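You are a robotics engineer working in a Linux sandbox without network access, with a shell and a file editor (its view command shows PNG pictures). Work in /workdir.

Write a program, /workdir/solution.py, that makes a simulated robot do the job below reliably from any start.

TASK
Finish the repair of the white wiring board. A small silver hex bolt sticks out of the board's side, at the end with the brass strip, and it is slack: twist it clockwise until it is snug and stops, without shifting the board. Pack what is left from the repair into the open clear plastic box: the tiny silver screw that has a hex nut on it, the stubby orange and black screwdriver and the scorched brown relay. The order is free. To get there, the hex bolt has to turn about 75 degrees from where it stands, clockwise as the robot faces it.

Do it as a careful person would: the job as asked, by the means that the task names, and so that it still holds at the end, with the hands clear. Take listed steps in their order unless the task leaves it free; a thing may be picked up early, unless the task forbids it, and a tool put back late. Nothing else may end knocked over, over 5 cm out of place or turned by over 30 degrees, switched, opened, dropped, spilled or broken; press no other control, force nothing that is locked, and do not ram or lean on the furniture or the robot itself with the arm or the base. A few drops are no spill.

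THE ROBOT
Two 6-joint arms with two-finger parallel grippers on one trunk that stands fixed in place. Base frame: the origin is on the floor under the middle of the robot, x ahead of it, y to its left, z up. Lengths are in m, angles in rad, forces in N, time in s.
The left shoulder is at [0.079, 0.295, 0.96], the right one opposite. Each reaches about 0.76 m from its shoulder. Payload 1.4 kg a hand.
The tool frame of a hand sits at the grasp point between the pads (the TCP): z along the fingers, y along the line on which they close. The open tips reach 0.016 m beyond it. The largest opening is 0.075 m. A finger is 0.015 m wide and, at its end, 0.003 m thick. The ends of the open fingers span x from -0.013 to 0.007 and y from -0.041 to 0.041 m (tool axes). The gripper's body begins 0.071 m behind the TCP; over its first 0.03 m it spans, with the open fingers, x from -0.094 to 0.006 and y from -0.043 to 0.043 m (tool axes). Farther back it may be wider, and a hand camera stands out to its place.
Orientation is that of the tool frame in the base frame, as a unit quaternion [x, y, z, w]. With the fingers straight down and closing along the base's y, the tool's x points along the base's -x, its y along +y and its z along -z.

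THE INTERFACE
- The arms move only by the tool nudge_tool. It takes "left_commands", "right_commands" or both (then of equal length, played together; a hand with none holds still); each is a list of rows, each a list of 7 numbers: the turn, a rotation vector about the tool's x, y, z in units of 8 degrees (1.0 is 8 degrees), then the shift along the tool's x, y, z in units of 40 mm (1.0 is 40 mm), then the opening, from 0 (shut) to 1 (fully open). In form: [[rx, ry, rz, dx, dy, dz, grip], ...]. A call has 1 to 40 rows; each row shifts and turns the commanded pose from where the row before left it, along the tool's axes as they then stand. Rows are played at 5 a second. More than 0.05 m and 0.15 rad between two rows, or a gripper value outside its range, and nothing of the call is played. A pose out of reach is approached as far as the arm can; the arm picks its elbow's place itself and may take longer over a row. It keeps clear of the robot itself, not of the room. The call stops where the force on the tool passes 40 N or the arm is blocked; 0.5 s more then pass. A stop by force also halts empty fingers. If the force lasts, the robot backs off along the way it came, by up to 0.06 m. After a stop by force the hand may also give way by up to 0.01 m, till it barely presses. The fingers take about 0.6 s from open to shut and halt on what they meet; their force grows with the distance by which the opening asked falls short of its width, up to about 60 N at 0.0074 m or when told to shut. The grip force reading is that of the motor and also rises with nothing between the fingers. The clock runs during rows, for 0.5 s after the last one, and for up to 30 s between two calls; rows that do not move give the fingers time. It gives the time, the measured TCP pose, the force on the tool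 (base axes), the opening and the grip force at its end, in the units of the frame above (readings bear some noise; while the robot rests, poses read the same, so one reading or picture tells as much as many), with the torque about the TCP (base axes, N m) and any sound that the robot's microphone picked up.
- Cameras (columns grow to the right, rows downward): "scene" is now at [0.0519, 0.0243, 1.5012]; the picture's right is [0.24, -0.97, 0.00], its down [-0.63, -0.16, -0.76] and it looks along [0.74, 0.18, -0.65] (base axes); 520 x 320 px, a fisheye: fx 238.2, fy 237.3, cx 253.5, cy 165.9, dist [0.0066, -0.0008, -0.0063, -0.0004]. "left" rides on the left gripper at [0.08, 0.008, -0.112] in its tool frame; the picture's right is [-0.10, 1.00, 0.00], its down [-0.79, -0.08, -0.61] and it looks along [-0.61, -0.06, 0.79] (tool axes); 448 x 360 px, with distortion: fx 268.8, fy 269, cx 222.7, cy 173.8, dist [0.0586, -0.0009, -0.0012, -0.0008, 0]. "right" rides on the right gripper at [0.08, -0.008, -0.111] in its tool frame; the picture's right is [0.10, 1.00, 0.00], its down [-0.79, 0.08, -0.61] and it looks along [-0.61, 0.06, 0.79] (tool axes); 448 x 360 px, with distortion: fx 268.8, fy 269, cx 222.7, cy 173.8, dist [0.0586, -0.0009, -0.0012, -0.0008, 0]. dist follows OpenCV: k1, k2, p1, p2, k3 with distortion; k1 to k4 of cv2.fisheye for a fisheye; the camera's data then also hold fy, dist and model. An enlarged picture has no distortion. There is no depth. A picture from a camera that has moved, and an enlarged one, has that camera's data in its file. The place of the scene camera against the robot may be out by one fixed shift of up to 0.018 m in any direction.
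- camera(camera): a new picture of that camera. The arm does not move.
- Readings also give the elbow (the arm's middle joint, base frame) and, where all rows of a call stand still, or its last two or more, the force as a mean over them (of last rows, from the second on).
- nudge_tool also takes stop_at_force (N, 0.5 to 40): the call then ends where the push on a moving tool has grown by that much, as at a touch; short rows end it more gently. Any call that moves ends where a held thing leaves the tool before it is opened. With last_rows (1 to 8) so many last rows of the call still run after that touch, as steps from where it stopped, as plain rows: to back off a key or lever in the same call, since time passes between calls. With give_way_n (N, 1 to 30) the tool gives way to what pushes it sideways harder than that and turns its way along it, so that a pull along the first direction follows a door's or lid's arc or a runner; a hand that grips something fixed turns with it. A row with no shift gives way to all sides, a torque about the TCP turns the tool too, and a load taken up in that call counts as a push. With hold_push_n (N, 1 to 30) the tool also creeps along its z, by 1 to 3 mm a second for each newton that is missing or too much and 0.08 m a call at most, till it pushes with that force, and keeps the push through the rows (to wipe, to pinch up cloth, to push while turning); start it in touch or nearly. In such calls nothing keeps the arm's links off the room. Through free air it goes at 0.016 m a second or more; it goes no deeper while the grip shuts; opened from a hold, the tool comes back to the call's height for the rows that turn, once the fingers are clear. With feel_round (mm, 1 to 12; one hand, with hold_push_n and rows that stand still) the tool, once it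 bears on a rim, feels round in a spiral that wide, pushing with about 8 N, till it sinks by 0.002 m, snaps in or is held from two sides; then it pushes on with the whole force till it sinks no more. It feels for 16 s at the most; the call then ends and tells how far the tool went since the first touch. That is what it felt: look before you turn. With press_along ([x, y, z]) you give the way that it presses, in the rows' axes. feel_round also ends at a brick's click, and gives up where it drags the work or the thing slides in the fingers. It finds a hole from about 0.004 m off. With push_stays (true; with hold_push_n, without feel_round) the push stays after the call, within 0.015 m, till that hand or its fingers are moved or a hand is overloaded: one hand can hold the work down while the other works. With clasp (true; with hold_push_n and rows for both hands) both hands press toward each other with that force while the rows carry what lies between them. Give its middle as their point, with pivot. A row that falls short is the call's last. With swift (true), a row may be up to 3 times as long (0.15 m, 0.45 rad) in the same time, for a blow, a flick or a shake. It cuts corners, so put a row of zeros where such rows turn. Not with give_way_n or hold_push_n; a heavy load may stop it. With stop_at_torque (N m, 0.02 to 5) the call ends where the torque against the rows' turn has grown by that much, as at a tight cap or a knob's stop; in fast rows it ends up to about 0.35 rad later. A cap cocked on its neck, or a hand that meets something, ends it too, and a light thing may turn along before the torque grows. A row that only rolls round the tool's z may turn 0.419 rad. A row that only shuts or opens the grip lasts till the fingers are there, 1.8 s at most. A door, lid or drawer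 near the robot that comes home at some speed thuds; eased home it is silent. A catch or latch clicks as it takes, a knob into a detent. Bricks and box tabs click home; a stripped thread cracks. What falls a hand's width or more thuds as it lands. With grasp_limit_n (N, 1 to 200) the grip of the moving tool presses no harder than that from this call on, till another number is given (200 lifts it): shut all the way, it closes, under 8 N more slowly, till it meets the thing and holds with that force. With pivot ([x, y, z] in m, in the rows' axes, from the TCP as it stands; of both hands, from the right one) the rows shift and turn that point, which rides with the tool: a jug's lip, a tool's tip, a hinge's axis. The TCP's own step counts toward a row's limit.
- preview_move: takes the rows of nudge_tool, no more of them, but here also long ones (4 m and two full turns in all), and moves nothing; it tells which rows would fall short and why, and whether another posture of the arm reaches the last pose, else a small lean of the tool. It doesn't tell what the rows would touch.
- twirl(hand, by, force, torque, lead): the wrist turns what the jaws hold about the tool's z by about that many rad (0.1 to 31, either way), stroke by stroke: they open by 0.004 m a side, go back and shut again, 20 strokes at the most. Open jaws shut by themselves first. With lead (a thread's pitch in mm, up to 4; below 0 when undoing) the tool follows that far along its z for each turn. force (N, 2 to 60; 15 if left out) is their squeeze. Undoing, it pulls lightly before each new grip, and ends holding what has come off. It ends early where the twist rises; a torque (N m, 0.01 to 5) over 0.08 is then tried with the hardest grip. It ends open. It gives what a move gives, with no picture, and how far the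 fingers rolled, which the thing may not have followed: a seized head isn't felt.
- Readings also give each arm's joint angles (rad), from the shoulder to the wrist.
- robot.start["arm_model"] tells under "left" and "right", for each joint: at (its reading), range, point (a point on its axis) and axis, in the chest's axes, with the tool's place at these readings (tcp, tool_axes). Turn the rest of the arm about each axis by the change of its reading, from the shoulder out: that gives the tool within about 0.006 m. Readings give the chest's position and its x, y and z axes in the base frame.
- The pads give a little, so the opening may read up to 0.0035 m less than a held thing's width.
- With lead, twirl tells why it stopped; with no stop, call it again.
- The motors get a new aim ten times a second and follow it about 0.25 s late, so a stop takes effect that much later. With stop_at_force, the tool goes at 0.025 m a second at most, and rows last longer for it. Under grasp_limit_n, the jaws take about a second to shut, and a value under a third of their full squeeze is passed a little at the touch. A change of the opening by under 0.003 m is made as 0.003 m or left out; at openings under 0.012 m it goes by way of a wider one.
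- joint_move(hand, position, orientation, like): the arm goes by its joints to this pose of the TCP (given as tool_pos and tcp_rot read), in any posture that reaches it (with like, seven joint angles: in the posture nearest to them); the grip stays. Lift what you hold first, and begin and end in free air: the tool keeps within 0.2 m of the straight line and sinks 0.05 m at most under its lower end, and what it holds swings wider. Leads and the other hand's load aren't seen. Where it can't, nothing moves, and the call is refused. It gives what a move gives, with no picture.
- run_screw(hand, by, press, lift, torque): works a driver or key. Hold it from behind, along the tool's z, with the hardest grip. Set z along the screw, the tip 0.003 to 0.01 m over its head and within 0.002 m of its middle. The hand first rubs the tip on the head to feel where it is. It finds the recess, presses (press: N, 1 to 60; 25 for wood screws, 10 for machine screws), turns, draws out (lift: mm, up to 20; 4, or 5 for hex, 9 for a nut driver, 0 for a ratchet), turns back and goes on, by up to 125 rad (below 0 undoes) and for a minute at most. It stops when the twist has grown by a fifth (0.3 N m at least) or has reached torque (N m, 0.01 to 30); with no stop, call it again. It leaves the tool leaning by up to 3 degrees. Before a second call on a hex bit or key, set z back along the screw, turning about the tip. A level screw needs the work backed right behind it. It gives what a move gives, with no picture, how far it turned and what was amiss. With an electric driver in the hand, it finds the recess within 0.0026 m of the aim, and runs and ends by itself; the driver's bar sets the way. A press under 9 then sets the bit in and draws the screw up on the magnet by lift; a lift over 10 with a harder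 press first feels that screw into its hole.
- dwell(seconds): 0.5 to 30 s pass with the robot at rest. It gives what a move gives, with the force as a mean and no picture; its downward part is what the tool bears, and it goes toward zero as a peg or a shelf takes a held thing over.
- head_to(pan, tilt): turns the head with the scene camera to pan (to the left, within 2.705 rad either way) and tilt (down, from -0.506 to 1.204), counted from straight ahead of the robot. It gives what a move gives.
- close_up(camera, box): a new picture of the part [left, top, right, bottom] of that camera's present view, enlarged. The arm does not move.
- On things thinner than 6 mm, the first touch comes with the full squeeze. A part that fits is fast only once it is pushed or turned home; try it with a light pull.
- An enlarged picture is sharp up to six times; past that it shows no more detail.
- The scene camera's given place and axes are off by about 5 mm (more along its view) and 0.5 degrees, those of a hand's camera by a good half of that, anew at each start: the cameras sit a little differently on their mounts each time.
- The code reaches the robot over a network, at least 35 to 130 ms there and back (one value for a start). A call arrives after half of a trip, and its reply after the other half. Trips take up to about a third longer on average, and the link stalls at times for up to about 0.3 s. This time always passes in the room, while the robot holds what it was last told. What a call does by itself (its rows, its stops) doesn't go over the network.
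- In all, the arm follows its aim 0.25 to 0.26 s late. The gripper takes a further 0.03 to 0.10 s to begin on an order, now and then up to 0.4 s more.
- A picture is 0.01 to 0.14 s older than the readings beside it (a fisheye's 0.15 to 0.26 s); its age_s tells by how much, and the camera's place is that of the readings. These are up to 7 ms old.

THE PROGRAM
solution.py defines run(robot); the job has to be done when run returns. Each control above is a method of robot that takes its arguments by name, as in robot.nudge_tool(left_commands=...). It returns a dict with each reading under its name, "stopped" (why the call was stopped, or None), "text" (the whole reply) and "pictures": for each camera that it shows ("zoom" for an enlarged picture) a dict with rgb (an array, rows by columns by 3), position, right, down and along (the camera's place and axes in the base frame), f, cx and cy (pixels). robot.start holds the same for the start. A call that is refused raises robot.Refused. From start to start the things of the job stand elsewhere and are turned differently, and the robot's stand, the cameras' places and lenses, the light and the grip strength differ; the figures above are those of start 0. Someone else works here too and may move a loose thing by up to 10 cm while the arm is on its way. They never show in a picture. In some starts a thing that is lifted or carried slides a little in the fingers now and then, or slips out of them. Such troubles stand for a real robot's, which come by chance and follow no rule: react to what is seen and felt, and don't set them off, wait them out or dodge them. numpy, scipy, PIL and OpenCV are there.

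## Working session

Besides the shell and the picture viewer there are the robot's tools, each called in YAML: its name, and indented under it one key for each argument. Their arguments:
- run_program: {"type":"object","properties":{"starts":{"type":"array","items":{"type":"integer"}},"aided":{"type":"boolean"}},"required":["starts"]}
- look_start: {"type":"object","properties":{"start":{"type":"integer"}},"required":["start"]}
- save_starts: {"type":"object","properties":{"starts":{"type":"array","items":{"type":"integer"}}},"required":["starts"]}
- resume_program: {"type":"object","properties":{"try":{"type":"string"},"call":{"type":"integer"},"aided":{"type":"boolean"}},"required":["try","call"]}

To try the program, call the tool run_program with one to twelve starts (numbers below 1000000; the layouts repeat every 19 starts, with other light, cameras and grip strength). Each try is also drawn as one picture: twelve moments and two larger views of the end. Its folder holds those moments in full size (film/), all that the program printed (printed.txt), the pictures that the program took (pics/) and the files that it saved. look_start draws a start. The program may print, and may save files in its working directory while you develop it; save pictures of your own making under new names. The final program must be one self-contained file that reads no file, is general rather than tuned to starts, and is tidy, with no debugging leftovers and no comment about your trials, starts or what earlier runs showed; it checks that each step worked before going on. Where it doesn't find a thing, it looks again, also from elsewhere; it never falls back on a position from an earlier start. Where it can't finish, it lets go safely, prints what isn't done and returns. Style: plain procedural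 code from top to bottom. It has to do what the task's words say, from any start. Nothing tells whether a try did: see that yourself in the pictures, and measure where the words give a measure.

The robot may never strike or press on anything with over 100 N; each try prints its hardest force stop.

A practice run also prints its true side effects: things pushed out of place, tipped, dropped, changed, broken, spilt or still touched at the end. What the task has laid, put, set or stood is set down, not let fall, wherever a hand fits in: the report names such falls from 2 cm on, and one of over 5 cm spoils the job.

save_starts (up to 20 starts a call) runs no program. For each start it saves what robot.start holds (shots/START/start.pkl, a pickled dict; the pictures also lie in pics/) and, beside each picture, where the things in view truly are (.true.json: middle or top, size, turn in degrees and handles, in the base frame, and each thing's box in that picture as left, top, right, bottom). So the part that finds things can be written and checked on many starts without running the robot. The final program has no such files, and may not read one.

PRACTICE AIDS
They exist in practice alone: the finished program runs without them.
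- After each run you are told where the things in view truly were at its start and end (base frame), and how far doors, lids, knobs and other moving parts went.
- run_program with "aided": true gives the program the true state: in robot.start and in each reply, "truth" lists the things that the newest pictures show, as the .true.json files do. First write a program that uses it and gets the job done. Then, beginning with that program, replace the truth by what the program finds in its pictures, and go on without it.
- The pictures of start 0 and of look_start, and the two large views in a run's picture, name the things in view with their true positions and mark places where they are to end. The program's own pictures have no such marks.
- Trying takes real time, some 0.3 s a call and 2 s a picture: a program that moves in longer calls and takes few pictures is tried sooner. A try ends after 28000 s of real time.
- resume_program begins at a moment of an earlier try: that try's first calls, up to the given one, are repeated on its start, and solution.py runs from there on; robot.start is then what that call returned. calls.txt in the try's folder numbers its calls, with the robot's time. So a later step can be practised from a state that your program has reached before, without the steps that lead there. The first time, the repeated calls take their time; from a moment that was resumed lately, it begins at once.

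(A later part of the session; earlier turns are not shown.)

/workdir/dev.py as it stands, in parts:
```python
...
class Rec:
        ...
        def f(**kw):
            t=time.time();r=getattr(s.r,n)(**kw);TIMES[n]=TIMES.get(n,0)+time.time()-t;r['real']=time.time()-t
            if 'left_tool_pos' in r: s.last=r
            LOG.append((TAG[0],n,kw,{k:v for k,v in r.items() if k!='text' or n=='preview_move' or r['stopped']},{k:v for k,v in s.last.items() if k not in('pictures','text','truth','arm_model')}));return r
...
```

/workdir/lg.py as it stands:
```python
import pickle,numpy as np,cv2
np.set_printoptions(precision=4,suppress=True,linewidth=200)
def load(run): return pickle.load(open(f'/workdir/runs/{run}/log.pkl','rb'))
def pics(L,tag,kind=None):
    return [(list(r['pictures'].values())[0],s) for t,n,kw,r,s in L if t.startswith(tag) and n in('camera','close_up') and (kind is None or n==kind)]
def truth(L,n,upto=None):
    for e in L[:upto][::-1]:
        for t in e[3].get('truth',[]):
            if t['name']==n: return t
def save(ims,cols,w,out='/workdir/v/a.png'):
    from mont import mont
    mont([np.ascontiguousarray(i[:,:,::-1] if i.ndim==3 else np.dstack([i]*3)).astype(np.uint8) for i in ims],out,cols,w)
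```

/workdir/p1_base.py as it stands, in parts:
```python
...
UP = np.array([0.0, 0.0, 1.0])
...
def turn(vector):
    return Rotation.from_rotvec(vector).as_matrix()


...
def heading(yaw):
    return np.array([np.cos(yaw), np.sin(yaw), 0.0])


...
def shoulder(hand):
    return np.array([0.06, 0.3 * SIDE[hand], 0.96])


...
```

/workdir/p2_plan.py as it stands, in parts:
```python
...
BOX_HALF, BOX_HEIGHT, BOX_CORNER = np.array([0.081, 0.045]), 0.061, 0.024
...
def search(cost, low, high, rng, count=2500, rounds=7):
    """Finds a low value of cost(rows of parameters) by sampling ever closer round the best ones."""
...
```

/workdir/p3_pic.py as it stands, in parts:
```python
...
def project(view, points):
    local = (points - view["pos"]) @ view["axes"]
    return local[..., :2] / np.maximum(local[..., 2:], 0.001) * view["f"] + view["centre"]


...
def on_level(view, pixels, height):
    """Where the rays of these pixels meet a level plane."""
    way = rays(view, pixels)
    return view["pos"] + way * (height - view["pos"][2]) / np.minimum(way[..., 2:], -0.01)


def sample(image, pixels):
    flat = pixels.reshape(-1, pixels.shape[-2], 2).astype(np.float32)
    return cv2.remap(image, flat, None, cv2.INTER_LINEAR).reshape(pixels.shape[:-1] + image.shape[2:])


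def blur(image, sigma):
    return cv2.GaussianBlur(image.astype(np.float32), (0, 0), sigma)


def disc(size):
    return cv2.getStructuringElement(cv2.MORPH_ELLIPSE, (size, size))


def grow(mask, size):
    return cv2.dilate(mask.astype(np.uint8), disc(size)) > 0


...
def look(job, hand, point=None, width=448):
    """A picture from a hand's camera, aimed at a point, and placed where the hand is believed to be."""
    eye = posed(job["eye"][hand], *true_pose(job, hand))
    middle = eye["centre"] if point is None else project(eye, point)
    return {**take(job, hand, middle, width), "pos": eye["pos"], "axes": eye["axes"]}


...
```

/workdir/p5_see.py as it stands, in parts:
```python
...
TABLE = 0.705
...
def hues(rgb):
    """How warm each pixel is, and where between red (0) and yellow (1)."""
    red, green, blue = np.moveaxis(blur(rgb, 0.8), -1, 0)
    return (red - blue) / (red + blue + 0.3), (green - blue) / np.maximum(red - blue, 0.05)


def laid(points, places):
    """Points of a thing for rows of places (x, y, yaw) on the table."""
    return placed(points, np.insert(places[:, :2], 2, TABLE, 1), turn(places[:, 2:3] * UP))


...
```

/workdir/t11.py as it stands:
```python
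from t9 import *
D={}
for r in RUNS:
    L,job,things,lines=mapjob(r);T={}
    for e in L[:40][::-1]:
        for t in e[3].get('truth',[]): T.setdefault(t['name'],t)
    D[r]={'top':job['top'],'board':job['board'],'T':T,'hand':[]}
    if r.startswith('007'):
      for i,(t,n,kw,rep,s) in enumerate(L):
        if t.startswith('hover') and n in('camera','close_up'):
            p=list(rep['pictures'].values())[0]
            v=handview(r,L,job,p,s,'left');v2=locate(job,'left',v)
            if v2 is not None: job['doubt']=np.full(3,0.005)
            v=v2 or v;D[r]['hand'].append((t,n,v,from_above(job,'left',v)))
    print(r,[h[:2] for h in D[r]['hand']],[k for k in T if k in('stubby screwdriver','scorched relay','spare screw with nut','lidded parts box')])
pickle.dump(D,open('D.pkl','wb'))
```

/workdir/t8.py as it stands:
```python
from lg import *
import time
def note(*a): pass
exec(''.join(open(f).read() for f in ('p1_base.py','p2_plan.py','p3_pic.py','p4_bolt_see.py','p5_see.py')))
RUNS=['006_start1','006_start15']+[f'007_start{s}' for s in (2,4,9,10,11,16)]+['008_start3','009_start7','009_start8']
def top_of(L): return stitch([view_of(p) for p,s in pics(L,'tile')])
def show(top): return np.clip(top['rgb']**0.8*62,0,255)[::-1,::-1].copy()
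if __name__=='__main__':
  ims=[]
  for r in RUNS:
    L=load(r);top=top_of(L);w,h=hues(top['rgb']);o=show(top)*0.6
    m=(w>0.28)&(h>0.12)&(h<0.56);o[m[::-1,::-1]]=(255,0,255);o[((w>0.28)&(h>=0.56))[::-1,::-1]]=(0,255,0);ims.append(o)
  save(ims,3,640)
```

View /workdir/v/a.png

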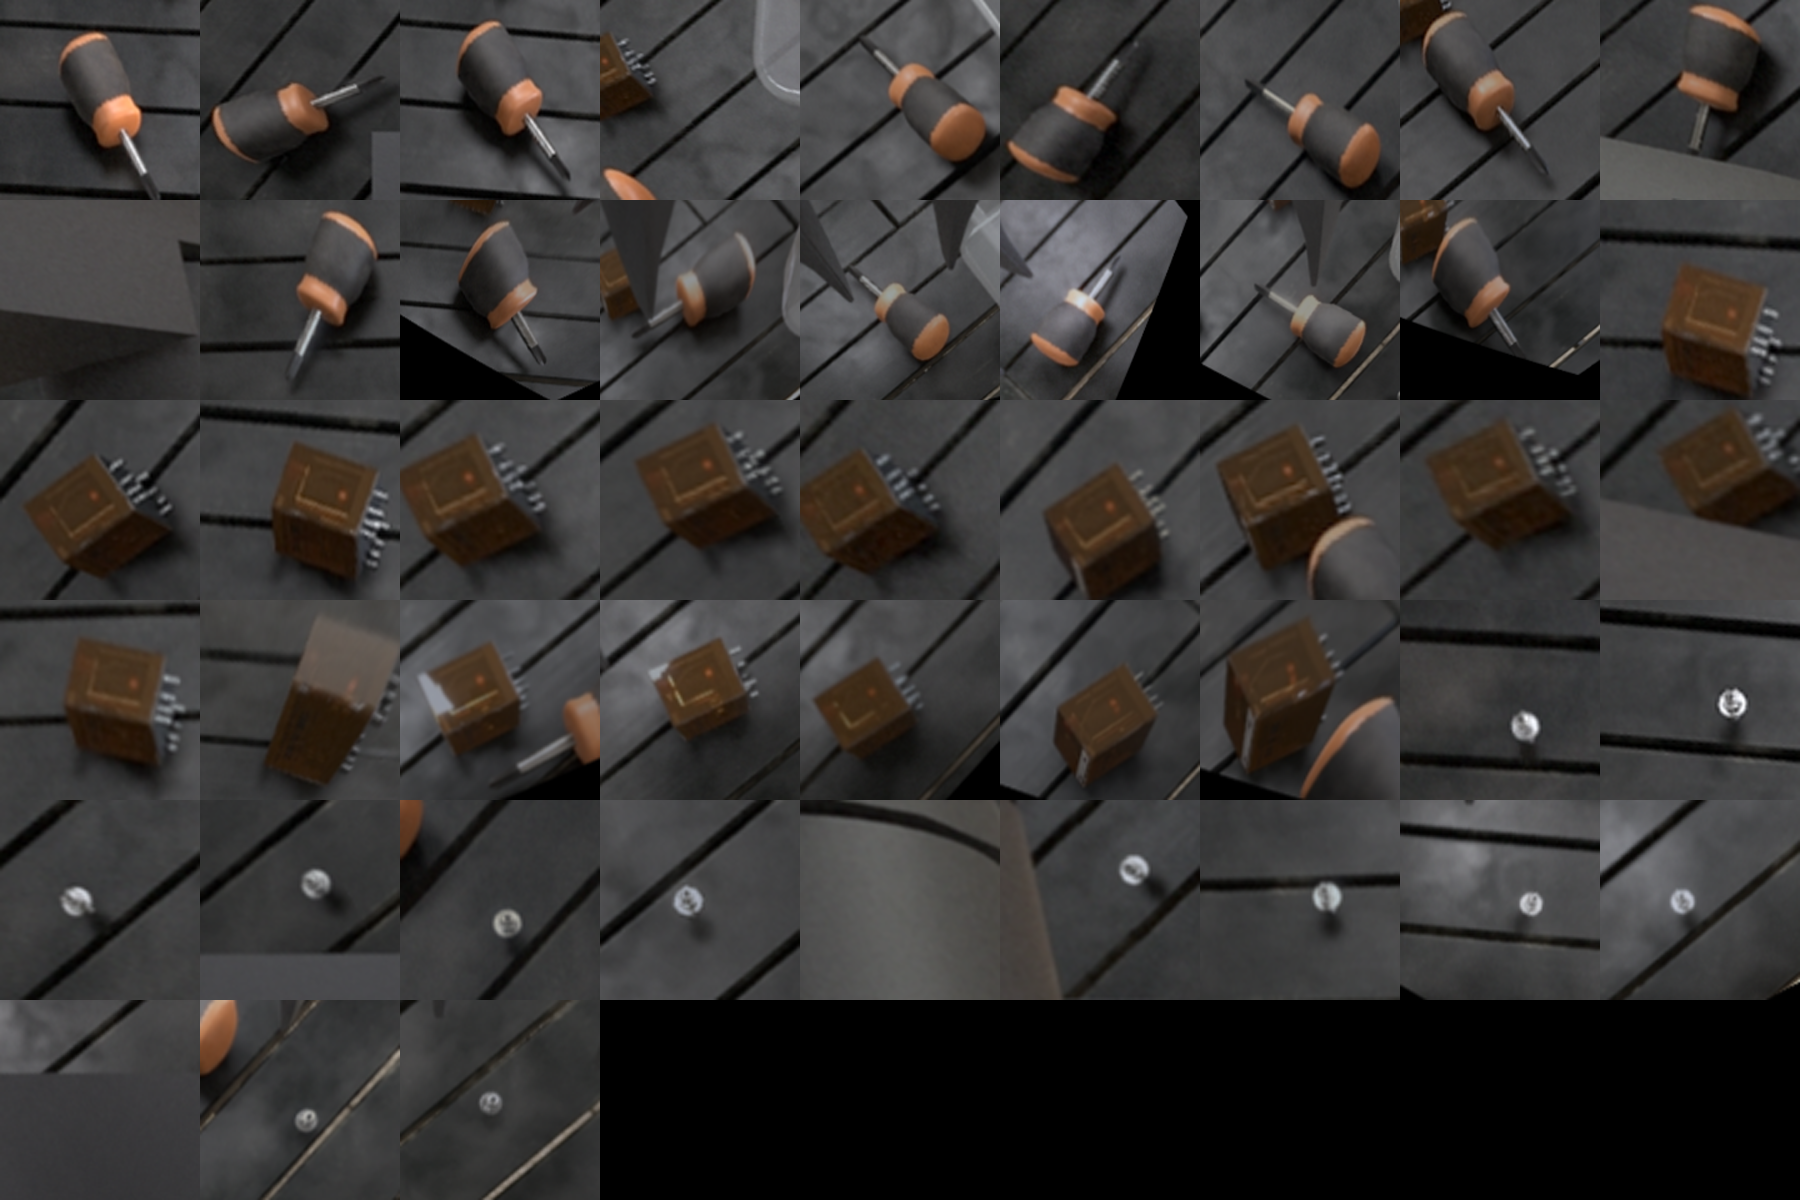

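```bash
cd /workdir
cat > p5b_things.py <<'EOF'


# ---------------------------------------------------------------- finding the things

def lathed(height, *profile):
    """Points on a round body that lies along x, from its radii at places along it."""
    angles = np.linspace(0, 2 * np.pi, 14, endpoint=False)
    return np.array([[x, radius * np.cos(a), height + radius * np.sin(a)] for x, radius in profile for a in angles])


def cuboid(xs, ys, zs):
    return np.array([[x, y, z] for x in xs for y in ys for z in zs])


def relay_shape(width, height):
    return [(cuboid((-0.0175, 0.0175), (-width / 2, width / 2), (0, height)), (0, 1, 0)),
            (cuboid((0.0175, 0.0245), (0.003 - width / 2, width / 2 - 0.003), (0.003, height - 0.003)), (0, 0, 0.4))]


# Each way that a thing can rest, as convex parts with how orange, brown and shiny they look.
SHAPES = {
    "screwdriver": [[(lathed(0.0165, (-0.022, 0.009), (-0.019, 0.0145), (-0.014, 0.017)), (1, 0, 0)),
                     (lathed(0.0165, (-0.014, 0.017), (-0.003, 0.0175), (0.018, 0.0125)), (-0.4, -0.1, 0)),
                     (lathed(0.0165, (0.018, 0.0125), (0.025, 0.0145), (0.03, 0.012)), (1, 0, 0)),
                     (lathed(0.0165, (0.03, 0.003), (0.054, 0.003)), (0, 0, 1.5)),
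                     (lathed(0.0165, (0.054, 0.003), (0.073, 0.001)), (0, 0, 0))]],
    "relay": [relay_shape(0.028, 0.022), relay_shape(0.022, 0.028),
              [(cuboid((-0.014, 0.014), (-0.011, 0.011), (0, 0.038)), (0, 1, 0))]],
    "screw": [[(lathed(0.0, (0.0, 0.0055), (0.014, 0.0055))[:, ::-1], (0, 0, 1))]]}
SCREW_HEAD = 0.012


def points_of(shape):
    return np.vstack([points for points, _ in shape])


def thin_light(rgb, size):
    """By how much, in the logarithm, things narrower than the size are lighter than their surroundings."""
    return cv2.morphologyEx(np.log(blur(rgb[..., 2], 0.6) + 0.4), cv2.MORPH_TOPHAT, disc(size))


def looks_of(top):
    """How orange, brown and shiny each cell looks, from -1 to 1; zero where it is not seen."""
    warmth, hue = hues(top["rgb"])
    warm = np.minimum((warmth - 0.17) / 0.1, (0.3 - np.abs(hue - 0.34)) / 0.06)
    light = np.log(top["rgb"][..., :2].sum(2) + 0.1)
    shiny = np.minimum(thin_light(top["rgb"], 13) / 0.2 - 1, -warm)
    looks = np.dstack([np.minimum(warm, (light - 0.8) / 0.3), np.minimum(warm, (1.7 - light) / 0.2), shiny])
    return (np.clip(looks, -1, 1) * top["seen"][..., None]).astype(np.float32)


def paint(canvas, outlines, shape, order):
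    """Draws a thing's parts from far to near, inside a margin that must not look like it."""
    margin = -0.4 * np.max([look for _, look in shape], 0) * [1, 1, 0]
    hulls = [cv2.convexHull(outline) for outline in outlines]
    cv2.polylines(canvas, hulls, True, margin.tolist(), 7, shift=4)
    for i in order:
        cv2.fillConvexPoly(canvas, hulls[i], shape[i][1], shift=4)


def fit_shape(top, looks, shape, guess, span, rng, count):
    """The place near a guess where a thing's painted likeness fits the picture best, and how well."""
    corners = project(top, laid(points_of(shape), guess + span * cuboid((-1, 1), (-1, 1), np.linspace(-1, 1, 9))))
    low, high = corners.min((0, 1)).astype(int) - 6, corners.max((0, 1)).astype(int) + 6
    patch = cv2.warpAffine(looks, np.c_[np.eye(2), -low], tuple((high - low).tolist()))
    middles = np.array([points.mean(0) for points, _ in shape])

    def cost(places):
        outlines = [((project(top, laid(points, places)) - low) * 16).astype(np.int32) for points, _ in shape]
        orders = np.argsort(-np.linalg.norm(laid(middles, places) - top["pos"], axis=-1))
        values = []
        for order, *parts in zip(orders, *outlines):
            canvas = np.zeros_like(patch)
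            paint(canvas, parts, shape, order)
            values.append(-np.vdot(canvas, patch) / cv2.norm(canvas, cv2.NORM_L1))
        return np.array(values)

    place, value = search(cost, guess - span, guess + span, rng, count, 9)
    return place, -value


def find_solid(top, name, area, rng):
    """The screwdriver or the relay among the warm patches of an area: its shape, place and likeness."""
    looks = looks_of(top)
    patches = (blur(looks[..., int(name == "relay")], 1.5) > 0.3) & area
    _, _, stats, middles = cv2.connectedComponentsWithStats(patches.astype(np.uint8))
    found = [(None, None, 0.0)]
    for middle in middles[1:][stats[1:, 4] > (250 if name == "relay" else 100)]:
        guess, reach = np.append(on_level(top, middle, TABLE + 0.015)[:2], 0), 0.012 if name == "relay" else 0.032
        shape = SHAPES[name][0]
        found.append((shape, *fit_shape(top, looks, shape, guess, np.array([reach, reach, 3.4]), rng, 700)))
    shape, place, likeness = max(found, key=lambda one: one[2])
    if likeness < 0.3:
        return None
    found = [(shape, *fit_shape(top, looks, shape, place + [0, 0, angle], np.array([0.008, 0.008, 0.3]), rng, 300))
             for shape in SHAPES[name] for angle in np.arange(0, 6, np.pi / 2 if name == "relay" else 6)]
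    shape, place, likeness = max(found, key=lambda one: one[2] + 0.04 * (one[0] is SHAPES[name][0]))
    note(name, np.array([f[2] for f in found]) * 100)
    return {"shape": shape, "place": place, "likeness": likeness}


def find_screw(top, area):
    """The screw, as the small light disc that stands most alone on the dark table."""
    light = cv2.medianBlur(np.clip(50 * np.log(top["rgb"] + 0.3) + 100, 0, 255).astype(np.uint8), 7) / 50 - 2
    ring = cv2.circle(np.zeros((33, 33), np.uint8), (16, 16), 13, 1, 5)
    around = cv2.dilate(np.where(top["seen"], light.mean(2), 0), ring)
    score = blur(light.min(2), 2.5) - around - np.maximum(around - 0.9, 0)
    score *= area & ~grow(~top["seen"], 11)
    row, column = np.unravel_index(score.argmax(), score.shape)
    rows, columns = np.mgrid[row - 9:row + 10, column - 9:column + 10]
    weight = np.clip(light.min(2)[rows, columns] - around[row, column], 0, 0.6 * score[row, column]) + 1e-9
    middle = np.array([np.average(columns, weights=weight), np.average(rows, weights=weight)])
    note('screw', score.max(), (score * (cv2.circle(np.ones(score.shape), (column, row), 20, 0, -1))).max())
    if score[row, column] < 0.1:
        return None
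    return {"shape": SHAPES["screw"][0], "place": np.append(on_level(top, middle, TABLE + SCREW_HEAD)[:2], 0),
            "likeness": score[row, column]}


def rim_points(margin):
    """Points round the rim of the box, moved outward by the margin."""
    angles = (np.arange(24) + 0.5) * np.pi / 12
    outward = np.c_[np.cos(angles), np.sin(angles)]
    corners = np.sign(outward) * (BOX_HALF - BOX_CORNER) + outward * (BOX_CORNER + margin)
    ring = np.r_[corners, corners[:1]]
    length = np.r_[0, np.cumsum(np.linalg.norm(np.diff(ring, axis=0), axis=1))]
    flat = np.array([np.interp(np.linspace(0, length[-1], 70, endpoint=False), length, values) for values in ring.T])
    return np.insert(flat.T, 2, BOX_HEIGHT, 1)


def find_box(top, low, high, rng, count):
    """The place of the clear box between two bounds, by its thin light rim, and how much of that shows."""
    rim = np.tanh(thin_light(top["rgb"], 11) / 0.25) * ~grow(~top["seen"], 9)

    def cost(places, image, gap):
        on, off = (sample(image, project(top, laid(rim_points(margin), places))) for margin in (-0.002, gap))
        return (0.8 * off - on).mean(1)

    wide, narrow, near = blur(rim, 3.5), blur(rim, 1.0), np.array([0.008, 0.008, 0.1])
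    rough = [search(lambda places: cost(places, wide, 0.012), low, high, rng, count)[0] for _ in range(4)]
    place, value = min((search(lambda places: cost(places, narrow, 0.003), one - near, one + near, rng, 900)
                        for one in rough), key=lambda one: one[1])
    return place, -value
EOF
cat > t13.py <<'EOF'
from t8 import *
import sys
exec(open('p5b_things.py').read())
def note(*a): print('    ',*[np.round(x).astype(int) if isinstance(x,np.ndarray) else round(float(x),2) if isinstance(x,(float,np.floating)) else x for x in a],end='')
D=pickle.load(open('D.pkl','rb'));ims=[];rng=np.random.default_rng(0)
N={'screwdriver':'stubby screwdriver','relay':'scorched relay','screw':'spare screw with nut','box':'lidded parts box'}
def cells(top): return on_level(top,np.moveaxis(np.indices(top['seen'].shape)[::-1],0,-1),TABLE)
def crop(top,p,polys,h=60):
    c=project(top,np.array(p));o=cv2.resize(cv2.getRectSubPix(np.clip(top['rgb']**0.8*62,0,255).astype(np.uint8),(2*h,2*h),tuple(map(float,c))),(200,200),interpolation=cv2.INTER_CUBIC)
    for P in polys: cv2.polylines(o,[cv2.convexHull((((project(top,P)-c)*100/h+99.5)*16).astype(np.int32))],True,(0,255,0),1,cv2.LINE_AA,4)
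    return o[::-1,::-1]
if __name__=='__main__':
 for n in sys.argv[1:]:
  for r,d in D.items():
    first=None
    for top in [d['top']]+[h[3] for h in d['hand'] if h[0].endswith(N[n])]:
        t=time.time();X=cells(top);uv=(X-d['board'][0])@turn(d['board'][1]*UP)
        area=(uv[...,0]>0.03)&(uv[...,1]>0.03)&(np.linalg.norm((X-shoulder('left'))[...,:2],axis=-1)<0.78)
        if first is not None: area&=np.linalg.norm(X[...,:2]-first[:2],axis=-1)<0.07
        print(r,n,end='')
        if n=='box':
            pl,l=find_box(top,*(([0.15,-0.3,-1.7],[0.8,0.7,1.7],rng,30000) if first is None else (first-[.03,.03,.3],first+[.03,.03,.3],rng,1500)));f={'place':pl,'likeness':l,'shape':[(rim_points(0),0)]}
        else: f=find_screw(top,area) if n=='screw' else find_solid(top,n,area,rng)
        if f is None: print(' none');continue
        if first is None: first=f['place']
        print('  like %.2f'%f['likeness'],((f['place']-first)*[1000,1000,57.3]).round(1),'%.1fs'%(time.time()-t))
        ims.append(crop(top,[*f['place'][:2],0.75 if n=='box' else 0.715],[laid(p,f['place'][None])[0] for p,_ in f['shape']],{'box':130,'screw':25,'relay':45}.get(n,75)))
 save(ims,9,200)
EOF
python3 t13.py screwdriver relay
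```

```text
006_start1 screwdriver     screwdriver [84]  like 0.84 [0. 0. 0.] 1.2s
006_start15 screwdriver     screwdriver [79]  like 0.79 [0. 0. 0.] 1.2s
007_start2 screwdriver     screwdriver [77]  like 0.77 [0. 0. 0.] 0.9s
007_start2 screwdriver     screwdriver [59]  like 0.59 [-1.   3.1 -2.1] 0.6s
007_start4 screwdriver     screwdriver [85]  like 0.85 [0. 0. 0.] 0.7s
007_start4 screwdriver none
007_start9 screwdriver     screwdriver [71]  like 0.71 [0. 0. 0.] 1.1s
007_start9 screwdriver     screwdriver [59]  like 0.59 [-9.9 12.7  2.2] 0.6s
007_start10 screwdriver     screwdriver [81]  like 0.81 [0. 0. 0.] 1.2s
007_start10 screwdriver     screwdriver [66]  like 0.66 [-1.8 -0.3  5.1] 0.6s
007_start11 screwdriver     screwdriver [62]  like 0.62 [0. 0. 0.] 0.7s
007_start11 screwdriver     screwdriver [48]  like 0.48 [   0.3    8.7 -171.7] 0.4s
007_start16 screwdriver     screwdriver [69]  like 0.69 [0. 0. 0.] 0.5s
007_start16 screwdriver     screwdriver [75]  like 0.75 [-5.6  6.3  2.9] 0.4s
008_start3 screwdriver     screwdriver [72]  like 0.72 [0. 0. 0.] 0.7s
009_start7 screwdriver     screwdriver [42]  like 0.42 [0. 0. 0.] 0.9s
009_start8 screwdriver     screwdriver [80]  like 0.80 [0. 0. 0.] 1.6s
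006_start1 relay     relay [81 68 65 65 81 60 65 60 63 59 62 59]  like 0.81 [0. 0. 0.] 0.6s
006_start15 relay     relay [79 67 63 65 80 59 64 61 61 58 62 58]  like 0.79 [0. 0. 0.] 0.7s
007_start2 relay     relay [80 68 66 66 81 58 66 59 62 57 62 57]  like 0.80 [0. 0. 0.] 0.6s
007_start2 relay     relay [42 12 24 12 34  0 17 -1 11 10 11 10]  like 0.42 [-25.6  11.4 259.3] 0.5s
007_start4 relay     relay [86 73 71 67 84 62 71 59 66 60 66 60]  like 0.86 [0. 0. 0.] 0.7s
007_start4 relay     relay [69 63 68 67 67 57 66 68 68 62 68 62]  like 0.69 [-0.2  0.1 -2.7] 0.5s
007_start9 relay     relay [81 69 67 66 81 59 68 61 66 60 65 60]  like 0.81 [0. 0. 0.] 0.7s
007_start9 relay     relay [78 60 75 66 80 54 77 63 73 59 73 60]  like 0.78 [-0.6  2.6  0. ] 0.4s
007_start10 relay     relay [80 69 63 64 80 60 63 61 60 57 60 57]  like 0.80 [0. 0. 0.] 0.7s
007_start10 relay     relay [83 62 79 69 85 57 79 62 82 65 83 65]  like 0.83 [-1.1  0.4 -2.2] 0.4s
007_start11 relay     relay [74 66 72 64 76 58 74 60 69 61 69 61]  like 0.74 [0. 0. 0.] 0.6s
007_start11 relay     relay [69 57 68 58 67 54 69 54 50 49 50 50]  like 0.69 [   0.6   -0.3 -171.9] 0.4s
007_start16 relay     relay [82 71 78 63 81 64 78 56 69 58 69 58]  like 0.82 [0. 0. 0.] 0.7s
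007_start16 relay     relay [77 66 75 60 64 56 65 49 23 24 24 24]  like 0.77 [-2.   4.1  2.4] 0.5s
008_start3 relay     relay [83 72 67 66 82 61 67 60 64 59 64 59]  like 0.83 [0. 0. 0.] 0.6s
009_start7 relay     relay [77 66 61 64 78 59 62 60 64 58 64 58]  like 0.77 [0. 0. 0.] 0.7s
009_start8 relay     relay [77 67 61 64 79 58 63 60 61 56 62 57]  like 0.77 [0. 0. 0.] 0.8s
```

View /workdir/v/a.png

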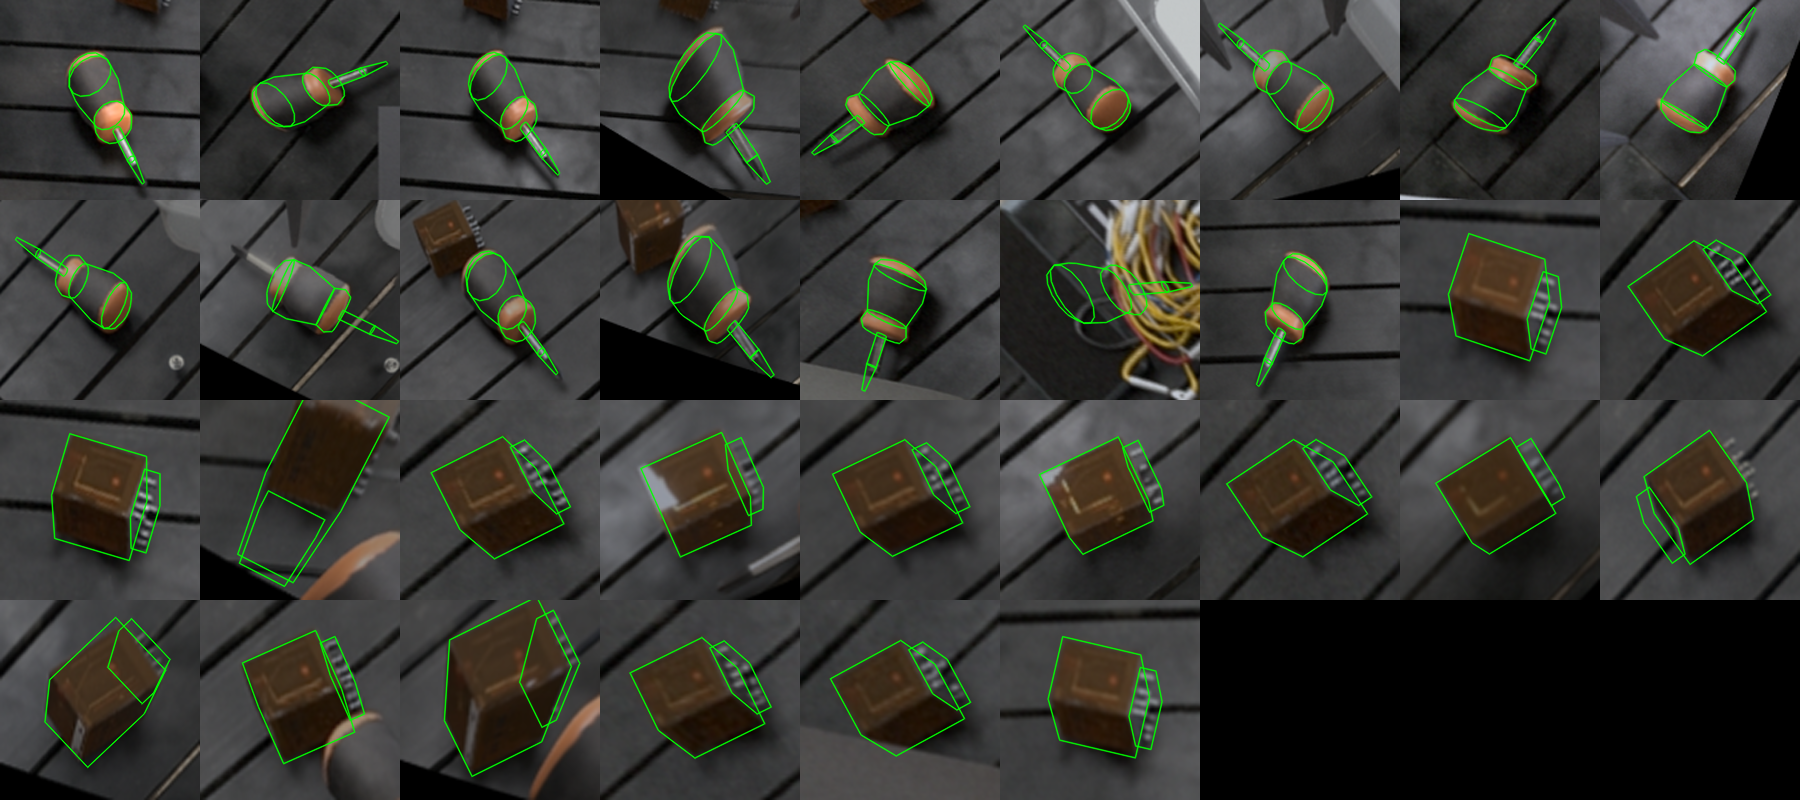

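```bash
cd /workdir && python3 - <<'EOF'
s=open('p5b_things.py').read()
s=s.replace("""    warm = np.minimum((warmth - 0.17) / 0.1, (0.3 - np.abs(hue - 0.34)) / 0.06)
    light = np.log(top["rgb"][..., :2].sum(2) + 0.1)
    shiny = np.minimum(thin_light(top["rgb"], 13) / 0.2 - 1, -warm)
    looks = np.dstack([np.minimum(warm, (light - 0.8) / 0.3), np.minimum(warm, (1.7 - light) / 0.2), shiny])
    return""","""    light = np.log(top["rgb"][..., :2].sum(2) + 0.1)
    glare = np.clip((np.log(top["rgb"][..., 2] + 0.1) - 0.1) / 0.5, 0, 1)
    warm = np.minimum((warmth - 0.2 + 0.15 * glare) / 0.08, (0.3 - np.abs(hue - 0.34)) / 0.06)
    shiny = np.minimum(cv2.dilate(thin_light(top["rgb"], 13), disc(3)) / 0.2 - 1, (0.15 - warmth) / 0.08)
    brown = np.maximum(np.minimum(warm, (1.7 - light) / 0.2), glare * (warmth < 0.25) - 1)
    looks = np.dstack([np.maximum(np.minimum(warm, (light - 0.8) / 0.3), glare - 1), brown, shiny])
    return""")
open('p5b_things.py','w').write(s)
s=open('t13.py').read()
s=s.replace("'%.1fs'%(time.time()-t))","terr(r,d,n,f,top))")
s=s.replace("if __name__","""def terr(r,d,n,f,top):
    T=d['T'];b=T.get('hex bolt');t=T.get(N[n])
    if not(b and t): return ''
    u=-np.array(b['axis']);yaw=np.arctan2(u[1],u[0]);H=np.array(b['centre'])-0.007*heading(yaw)
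    c=f['place'][:2]+{'screwdriver':0.0255,'relay':0.0035}.get(n,0)*heading(f['place'][2])[:2]
    e=turn(-d['board'][1]*UP)@(np.r_[c,0]-d['board'][0])-turn(-yaw*UP)@(np.array(t['centre'])-H)
    return 'vs truth %s %.0f'%((e[:2]*1000).round(1),(np.degrees(f['place'][2]-d['board'][1]+yaw)-t['yaw']+180)%360-180)
if __name__""")
s=s.replace("for x in a],end='')","for x in a[1:]],end='')")
open('t13.py','w').write(s)
EOF
python3 t13.py screwdriver relay | cut -c1-170; python3 - <<'EOF'
import os,sys;os.chdir('/workdir');sys.path.insert(0,'.')
from lg import *
for r in ('007_start9','007_start16'):
    L=load(r);print(r,[ (tuple(t['centre']),t['yaw']) for e in L for t in e[3].get('truth',[]) if t['name']=='stubby screwdriver'][::3])
EOF
```

```text
006_start1 screwdriver     [66]  like 0.66 [0. 0. 0.] vs truth [22.3 -1.5] -6
006_start15 screwdriver     [75]  like 0.75 [0. 0. 0.] vs truth [-2.2 -6.7] -5
007_start2 screwdriver     [62]  like 0.62 [0. 0. 0.] vs truth [-2.3 -2.7] -6
007_start2 screwdriver     [58]  like 0.58 [ -0.6   2.8 359.2] vs truth [-3.4  0.3] -7
007_start4 screwdriver     [83]  like 0.83 [0. 0. 0.] vs truth [-24.7 108.4] 8
007_start4 screwdriver none
007_start9 screwdriver     [63]  like 0.63 [0. 0. 0.] vs truth [-3.5  3.5] -0
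007_start9 screwdriver     [62]  like 0.62 [-10.1  12.9   1.8] vs truth [-3.4 20.7] 2
007_start10 screwdriver     [78]  like 0.78 [0. 0. 0.] vs truth [-1.9 -3.8] -6
007_start10 screwdriver     [51]  like 0.51 [-1.7 -0.2  4.4] vs truth [-1.3 -2.4] -2
007_start11 screwdriver     [60]  like 0.60 [0. 0. 0.] vs truth [ 1.  11.2] 2
007_start11 screwdriver     [48]  like 0.48 [ 0.6 -0.2  1.9] vs truth [ 1.  11.4] 4
007_start16 screwdriver     [65]  like 0.65 [0. 0. 0.] vs truth [-0.   0.6] -2
007_start16 screwdriver     [71]  like 0.71 [-4.8  4.8  0.2] vs truth [-0.6  7.2] -2
008_start3 screwdriver     [73]  like 0.73 [0. 0. 0.] vs truth [-10.4   9. ] 2
009_start7 screwdriver     [37]  like 0.37 [0. 0. 0.] vs truth [ 366.8 -112.5] 13
009_start8 screwdriver     [70]  like 0.70 [0. 0. 0.] vs truth [-6.2 -5.3] 3
006_start1 relay     [80 68 65 64 80 61 66 59 61 58 61 58]  like 0.80 [0. 0. 0.] vs truth [21.1 -5.5] -176
006_start15 relay     [79 65 63 64 81 58 64 61 59 56 59 56]  like 0.79 [0. 0. 0.] vs truth [-2.8 -4.8] -177
007_start2 relay     [78 68 64 65 79 60 65 57 61 57 61 57]  like 0.78 [0. 0. 0.] vs truth [-2.7 -3.4] -179
007_start2 relay     [44 18 30 17 39 14 29 15 19 20 20 20]  like 0.44 [-24.6  11.5 271.9] vs truth [-30.3  10.4] 93
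007_start4 relay     [85 71 69 66 84 62 69 58 63 58 63 58]  like 0.85 [0. 0. 0.] vs truth [-1.1  8.2] -173
007_start4 relay     [73 62 70 63 72 59 69 64 64 58 64 58]  like 0.73 [-0.5  1.8  0.2] vs truth [-0.4  9.9] -172
007_start9 relay     [79 68 65 66 81 60 66 60 63 58 63 58]  like 0.79 [0. 0. 0.] vs truth [-4.6  5.4] -174
007_start9 relay     [74 62 69 63 78 60 72 59 71 61 71 61]  like 0.74 [-1.6  1.8  1.4] vs truth [-4.6  7.8] -172
007_start10 relay     [80 66 61 63 81 58 62 60 57 55 56 55]  like 0.80 [0. 0. 0.] vs truth [-1.3 -1.7] -173
007_start10 relay     [79 63 72 66 83 59 75 60 79 63 78 63]  like 0.79 [-1.1 -0.1  0.4] vs truth [-2.1 -1. ] -173
007_start11 relay     [68 65 68 64 70 59 71 57 65 59 65 59]  like 0.68 [0. 0. 0.] vs truth [-0.4 18.7] 11
007_start11 relay     [65 54 64 56 64 51 66 52 49 49 49 49]  like 0.65 [  -0.1    0.5 -172.5] vs truth [-1.  12.2] -161
007_start16 relay     [81 70 76 62 81 62 76 53 67 57 67 57]  like 0.81 [0. 0. 0.] vs truth [ 1.1 -0.7] -177
007_start16 relay     [73 65 72 60 62 53 63 49 25 25 25 25]  like 0.73 [-2.9  3.9  6.5] vs truth [1.8 4.1] -171
008_start3 relay     [83 70 66 65 82 60 65 60 61 57 61 57]  like 0.83 [0. 0. 0.] vs truth [-6.   8.7] -173
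009_start7 relay     [76 63 59 61 78 57 60 58 61 56 61 56]  like 0.76 [0. 0. 0.] vs truth [-6.3  4.9] -172
009_start8 relay     [75 67 61 63 77 59 62 58 59 56 59 56]  like 0.75 [0. 0. 0.] vs truth [-5.6 -3.5] -175
007_start9 [((0.399, 0.379, 0.721), 46.0), ((0.399, 0.379, 0.721), 46.0), ((0.399, 0.379, 0.721), 46.0), ((0.399, 0.379, 0.721), 46.0), ((0.399, 0.379, 0.721), 46.0), ((0.399, 0.379, 0.721), 46.0), ((0.399, 0.379, 0.721), 46.0), ((0.399, 0.379, 0.721), 46.0), ((0.399, 0.379, 0.721), 46.0), ((0.399, 0.379, 0.721), 46.0), ((0.399, 0.379, 0.721), 46.0), ((0.399, 0.379, 0.721), 46.0), ((0.399, 0.379, 0.721), 46.0), ((0.399, 0.379, 0.721), 46.0), ((0.399, 0.379, 0.721), 46.0), ((0.399, 0.379, 0.721), 46.0), ((0.399, 0.379, 0.721), 46.0)]
007_start16 [((0.64, 0.191, 0.721), -139.0), ((0.64, 0.191, 0.721), -139.0), ((0.64, 0.191, 0.721), -139.0), ((0.64, 0.191, 0.721), -139.0), ((0.64, 0.191, 0.721), -139.0), ((0.64, 0.191, 0.721), -139.0), ((0.64, 0.191, 0.721), -139.0), ((0.64, 0.191, 0.721), -139.0), ((0.64, 0.191, 0.721), -139.0), ((0.64, 0.191, 0.721), -139.0), ((0.64, 0.191, 0.721), -139.0), ((0.64, 0.191, 0.721), -139.0), ((0.64, 0.191, 0.721), -139.0), ((0.64, 0.191, 0.721), -139.0), ((0.64, 0.191, 0.721), -139.0), ((0.64, 0.191, 0.721), -139.0), ((0.64, 0.191, 0.721), -139.0)]
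```

View /workdir/v/a.png

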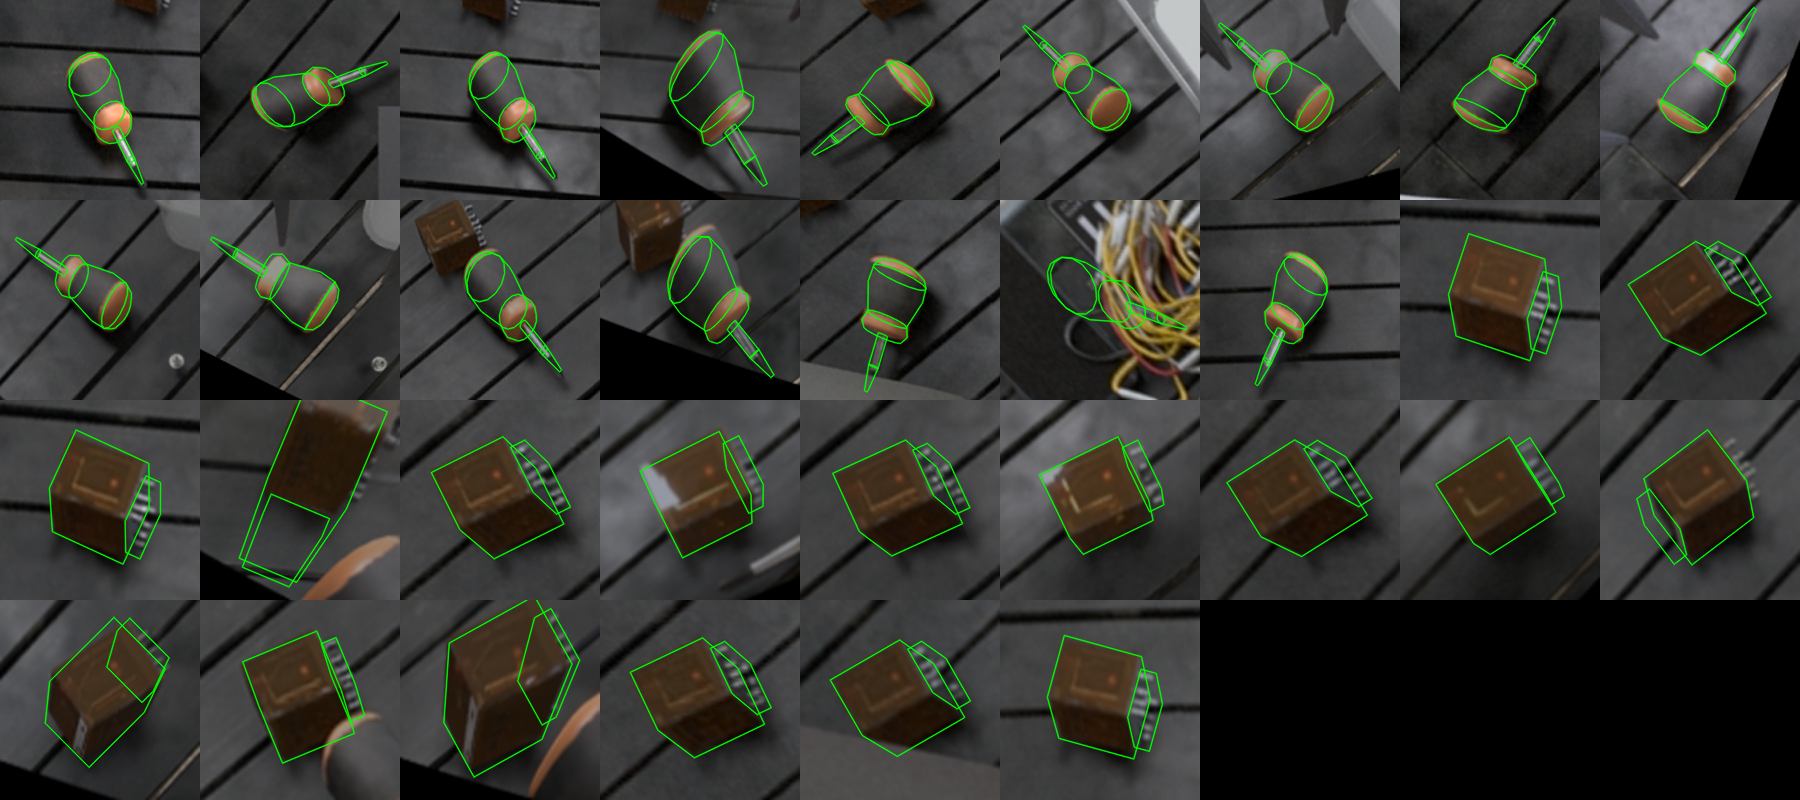

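```bash
cd /workdir && python3 t13.py screw box | cut -c1-170
```

```text
006_start1 screw     0.8 0.15  like 0.80 [0. 0. 0.] vs truth [24.1  2.1] 174
006_start15 screw     0.06 0.04 none
007_start2 screw     0.58 0.35  like 0.58 [0. 0. 0.] vs truth [-1.1 -3.4] 87
007_start2 screw     0.61 0.1  like 0.61 [0.3 0.1 0. ] vs truth [-0.8 -3.3] 87
007_start4 screw     0.65 0.06  like 0.65 [0. 0. 0.] vs truth [-3.8  8.5] -90
007_start4 screw     0.3 0.01  like 0.30 [-0.9  1.4  0. ] vs truth [-3.6 10.2] -90
007_start9 screw     0.61 0.08  like 0.61 [0. 0. 0.] vs truth [-6.6  4.3] 176
007_start9 screw     0.0 0.0 none
007_start10 screw     0.04 0.03 none
007_start11 screw     0.45 0.08  like 0.45 [0. 0. 0.] vs truth [-0.4 11.6] -154
007_start11 screw     0.16 0.03  like 0.16 [0.2 1.2 0. ] vs truth [ 0.6 12.3] -154
007_start16 screw     0.49 0.06  like 0.49 [0. 0. 0.] vs truth [-1.7  1.3] 174
007_start16 screw     0.44 0.02  like 0.44 [-0.   1.3  0. ] vs truth [-0.8  2.3] 174
008_start3 screwTraceback (most recent call last):
  File "/workdir/t13.py", line 30, in <module>
    else: f=find_screw(top,area) if n=='screw' else find_solid(top,n,area,rng)
            ~~~~~~~~~~^^^^^^^^^^
  File "<string>", line 113, in find_screw
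IndexError: index 1500 is out of bounds for axis 1 with size 1500
```

View /workdir/v/a.png

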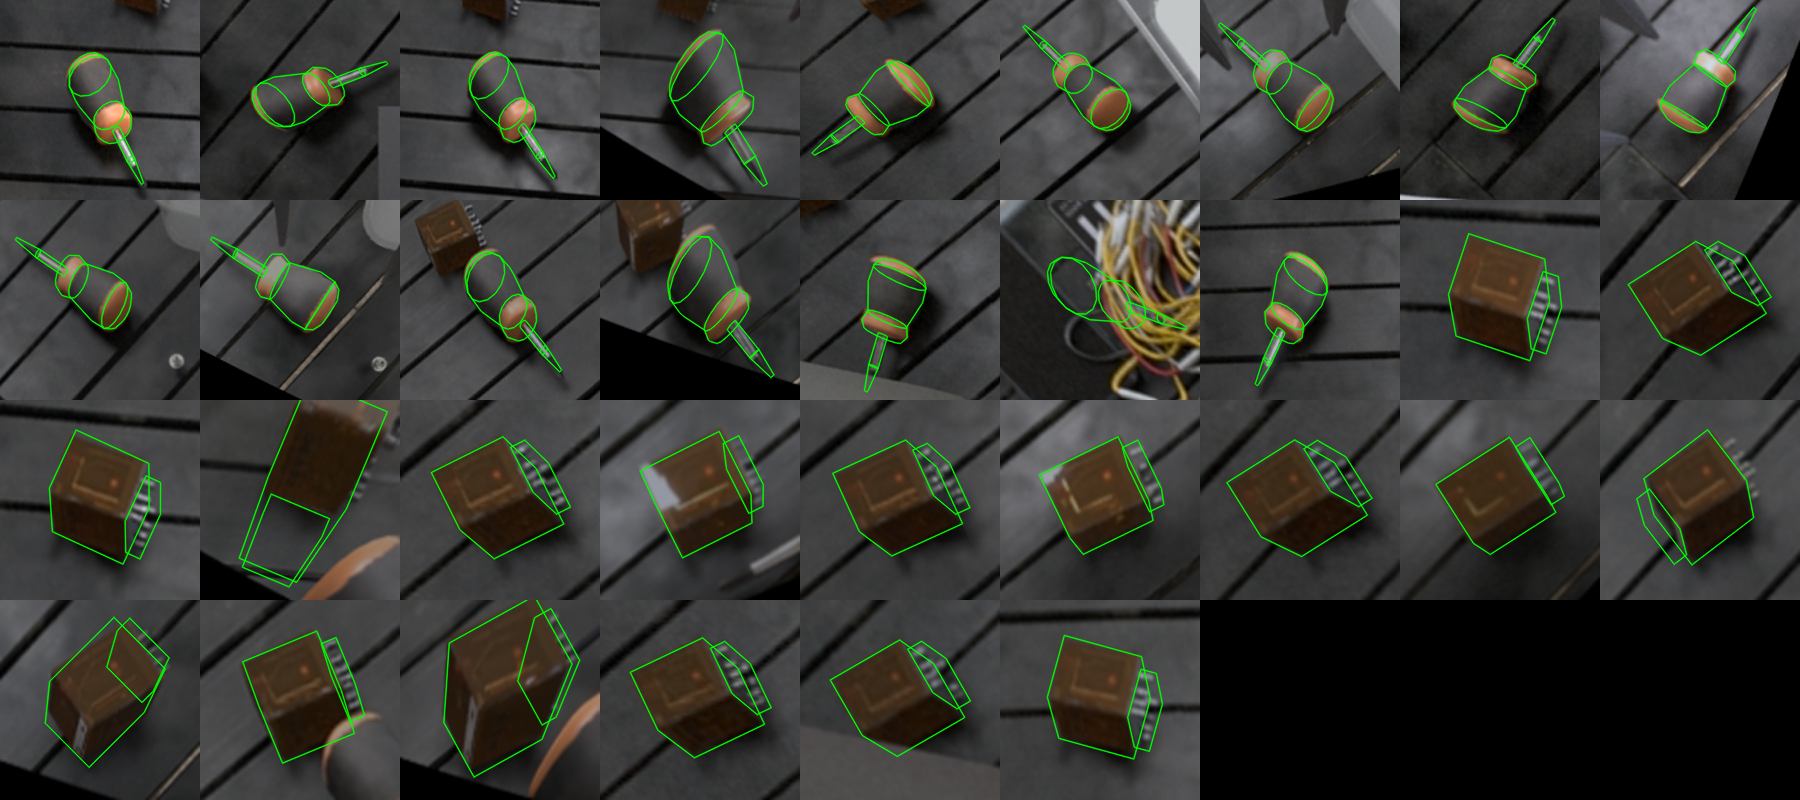

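```bash
cd /workdir && python3 - <<'EOF'
s=open('p5b_things.py').read()
s=s.replace("""    note('screw', score.max(), (score * (cv2.circle(np.ones(score.shape), (column, row), 20, 0, -1))).max())
    if score[row, column] < 0.1:
        return None
""","")
s=s.replace("""    rows, columns = np.mgrid[row - 9""","""    note('screw', score.max(), (score * (cv2.circle(np.ones(score.shape), (int(column), int(row)), 20, 0, -1))).max())
    if score[row, column] < 0.07:
        return None
    rows, columns = np.mgrid[row - 9""")
s=s.replace("score *= area & ~grow(~top[\"seen\"], 11)","score *= area & (ndimage.distance_transform_edt(np.pad(top[\"seen\"], 1))[1:-1, 1:-1] > 9.5)")
open('p5b_things.py','w').write(s)
EOF
python3 t13.py screw box | cut -c1-170 | tail -22
```

```text
007_start16 screw     0.49 0.06  like 0.49 [0. 0. 0.] vs truth [-1.7  1.3] 174
007_start16 screw     0.44 0.0  like 0.44 [-0.   1.3  0. ] vs truth [-0.8  2.3] 174
008_start3 screw     0.04 0.04 none
009_start7 screw     0.54 0.08  like 0.54 [0. 0. 0.] vs truth [-6.7  4. ] 177
009_start8 screw     0.55 0.05  like 0.55 [0. 0. 0.] vs truth [-4.8 -5. ] 98
006_start1 box  like 0.36 [0. 0. 0.] vs truth [ -85.1 -247.6] 78
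006_start15 box  like 0.34 [0. 0. 0.] vs truth [349.9   3.8] 145
007_start2 box  like 0.45 [0. 0. 0.] vs truth [-153.1 -172.1] -171
007_start2 box  like -0.00 [5.8 1.7 9.2] vs truth [-147.5 -169.9] -162
007_start4 box  like 0.36 [0. 0. 0.] vs truth [-187.5 -240.7] -136
007_start4 box  like -0.00 [37.6 -5.  10.5] vs truth [-161.9 -268.7] -125
007_start9 box  like 0.72 [0. 0. 0.] vs truth [-4.4  3.1] -180
007_start9 box  like 0.21 [-26.5 -30.9   2.3] vs truth [-44.5  -4.2] -178
007_start10 box  like 0.31 [0. 0. 0.] vs truth [ -69.8 -297.5] -87
007_start10 box  like -0.00 [30.1 -8.4  9.1] vs truth [ -55.2 -325.1] -78
007_start11 box  like 0.34 [0. 0. 0.] vs truth [368.2 -33.7] -58
007_start11 box  like -0.00 [-12.4 -20.6  13. ] vs truth [344.7 -38.5] -45
007_start16 box  like 0.39 [0. 0. 0.] vs truth [-106.3 -337.4] 8
007_start16 box  like -0.00 [ -0.3 -21.4  -4.8] vs truth [-120.4 -353.5] 3
008_start3 box  like 0.33 [0. 0. 0.] vs truth [-149.7 -217.5] 120
009_start7 box  like 0.37 [0. 0. 0.] vs truth [-188.2 -265.4] -13
009_start8 box  like 0.36 [0. 0. 0.] vs truth [-160.3 -229.1] 176
```

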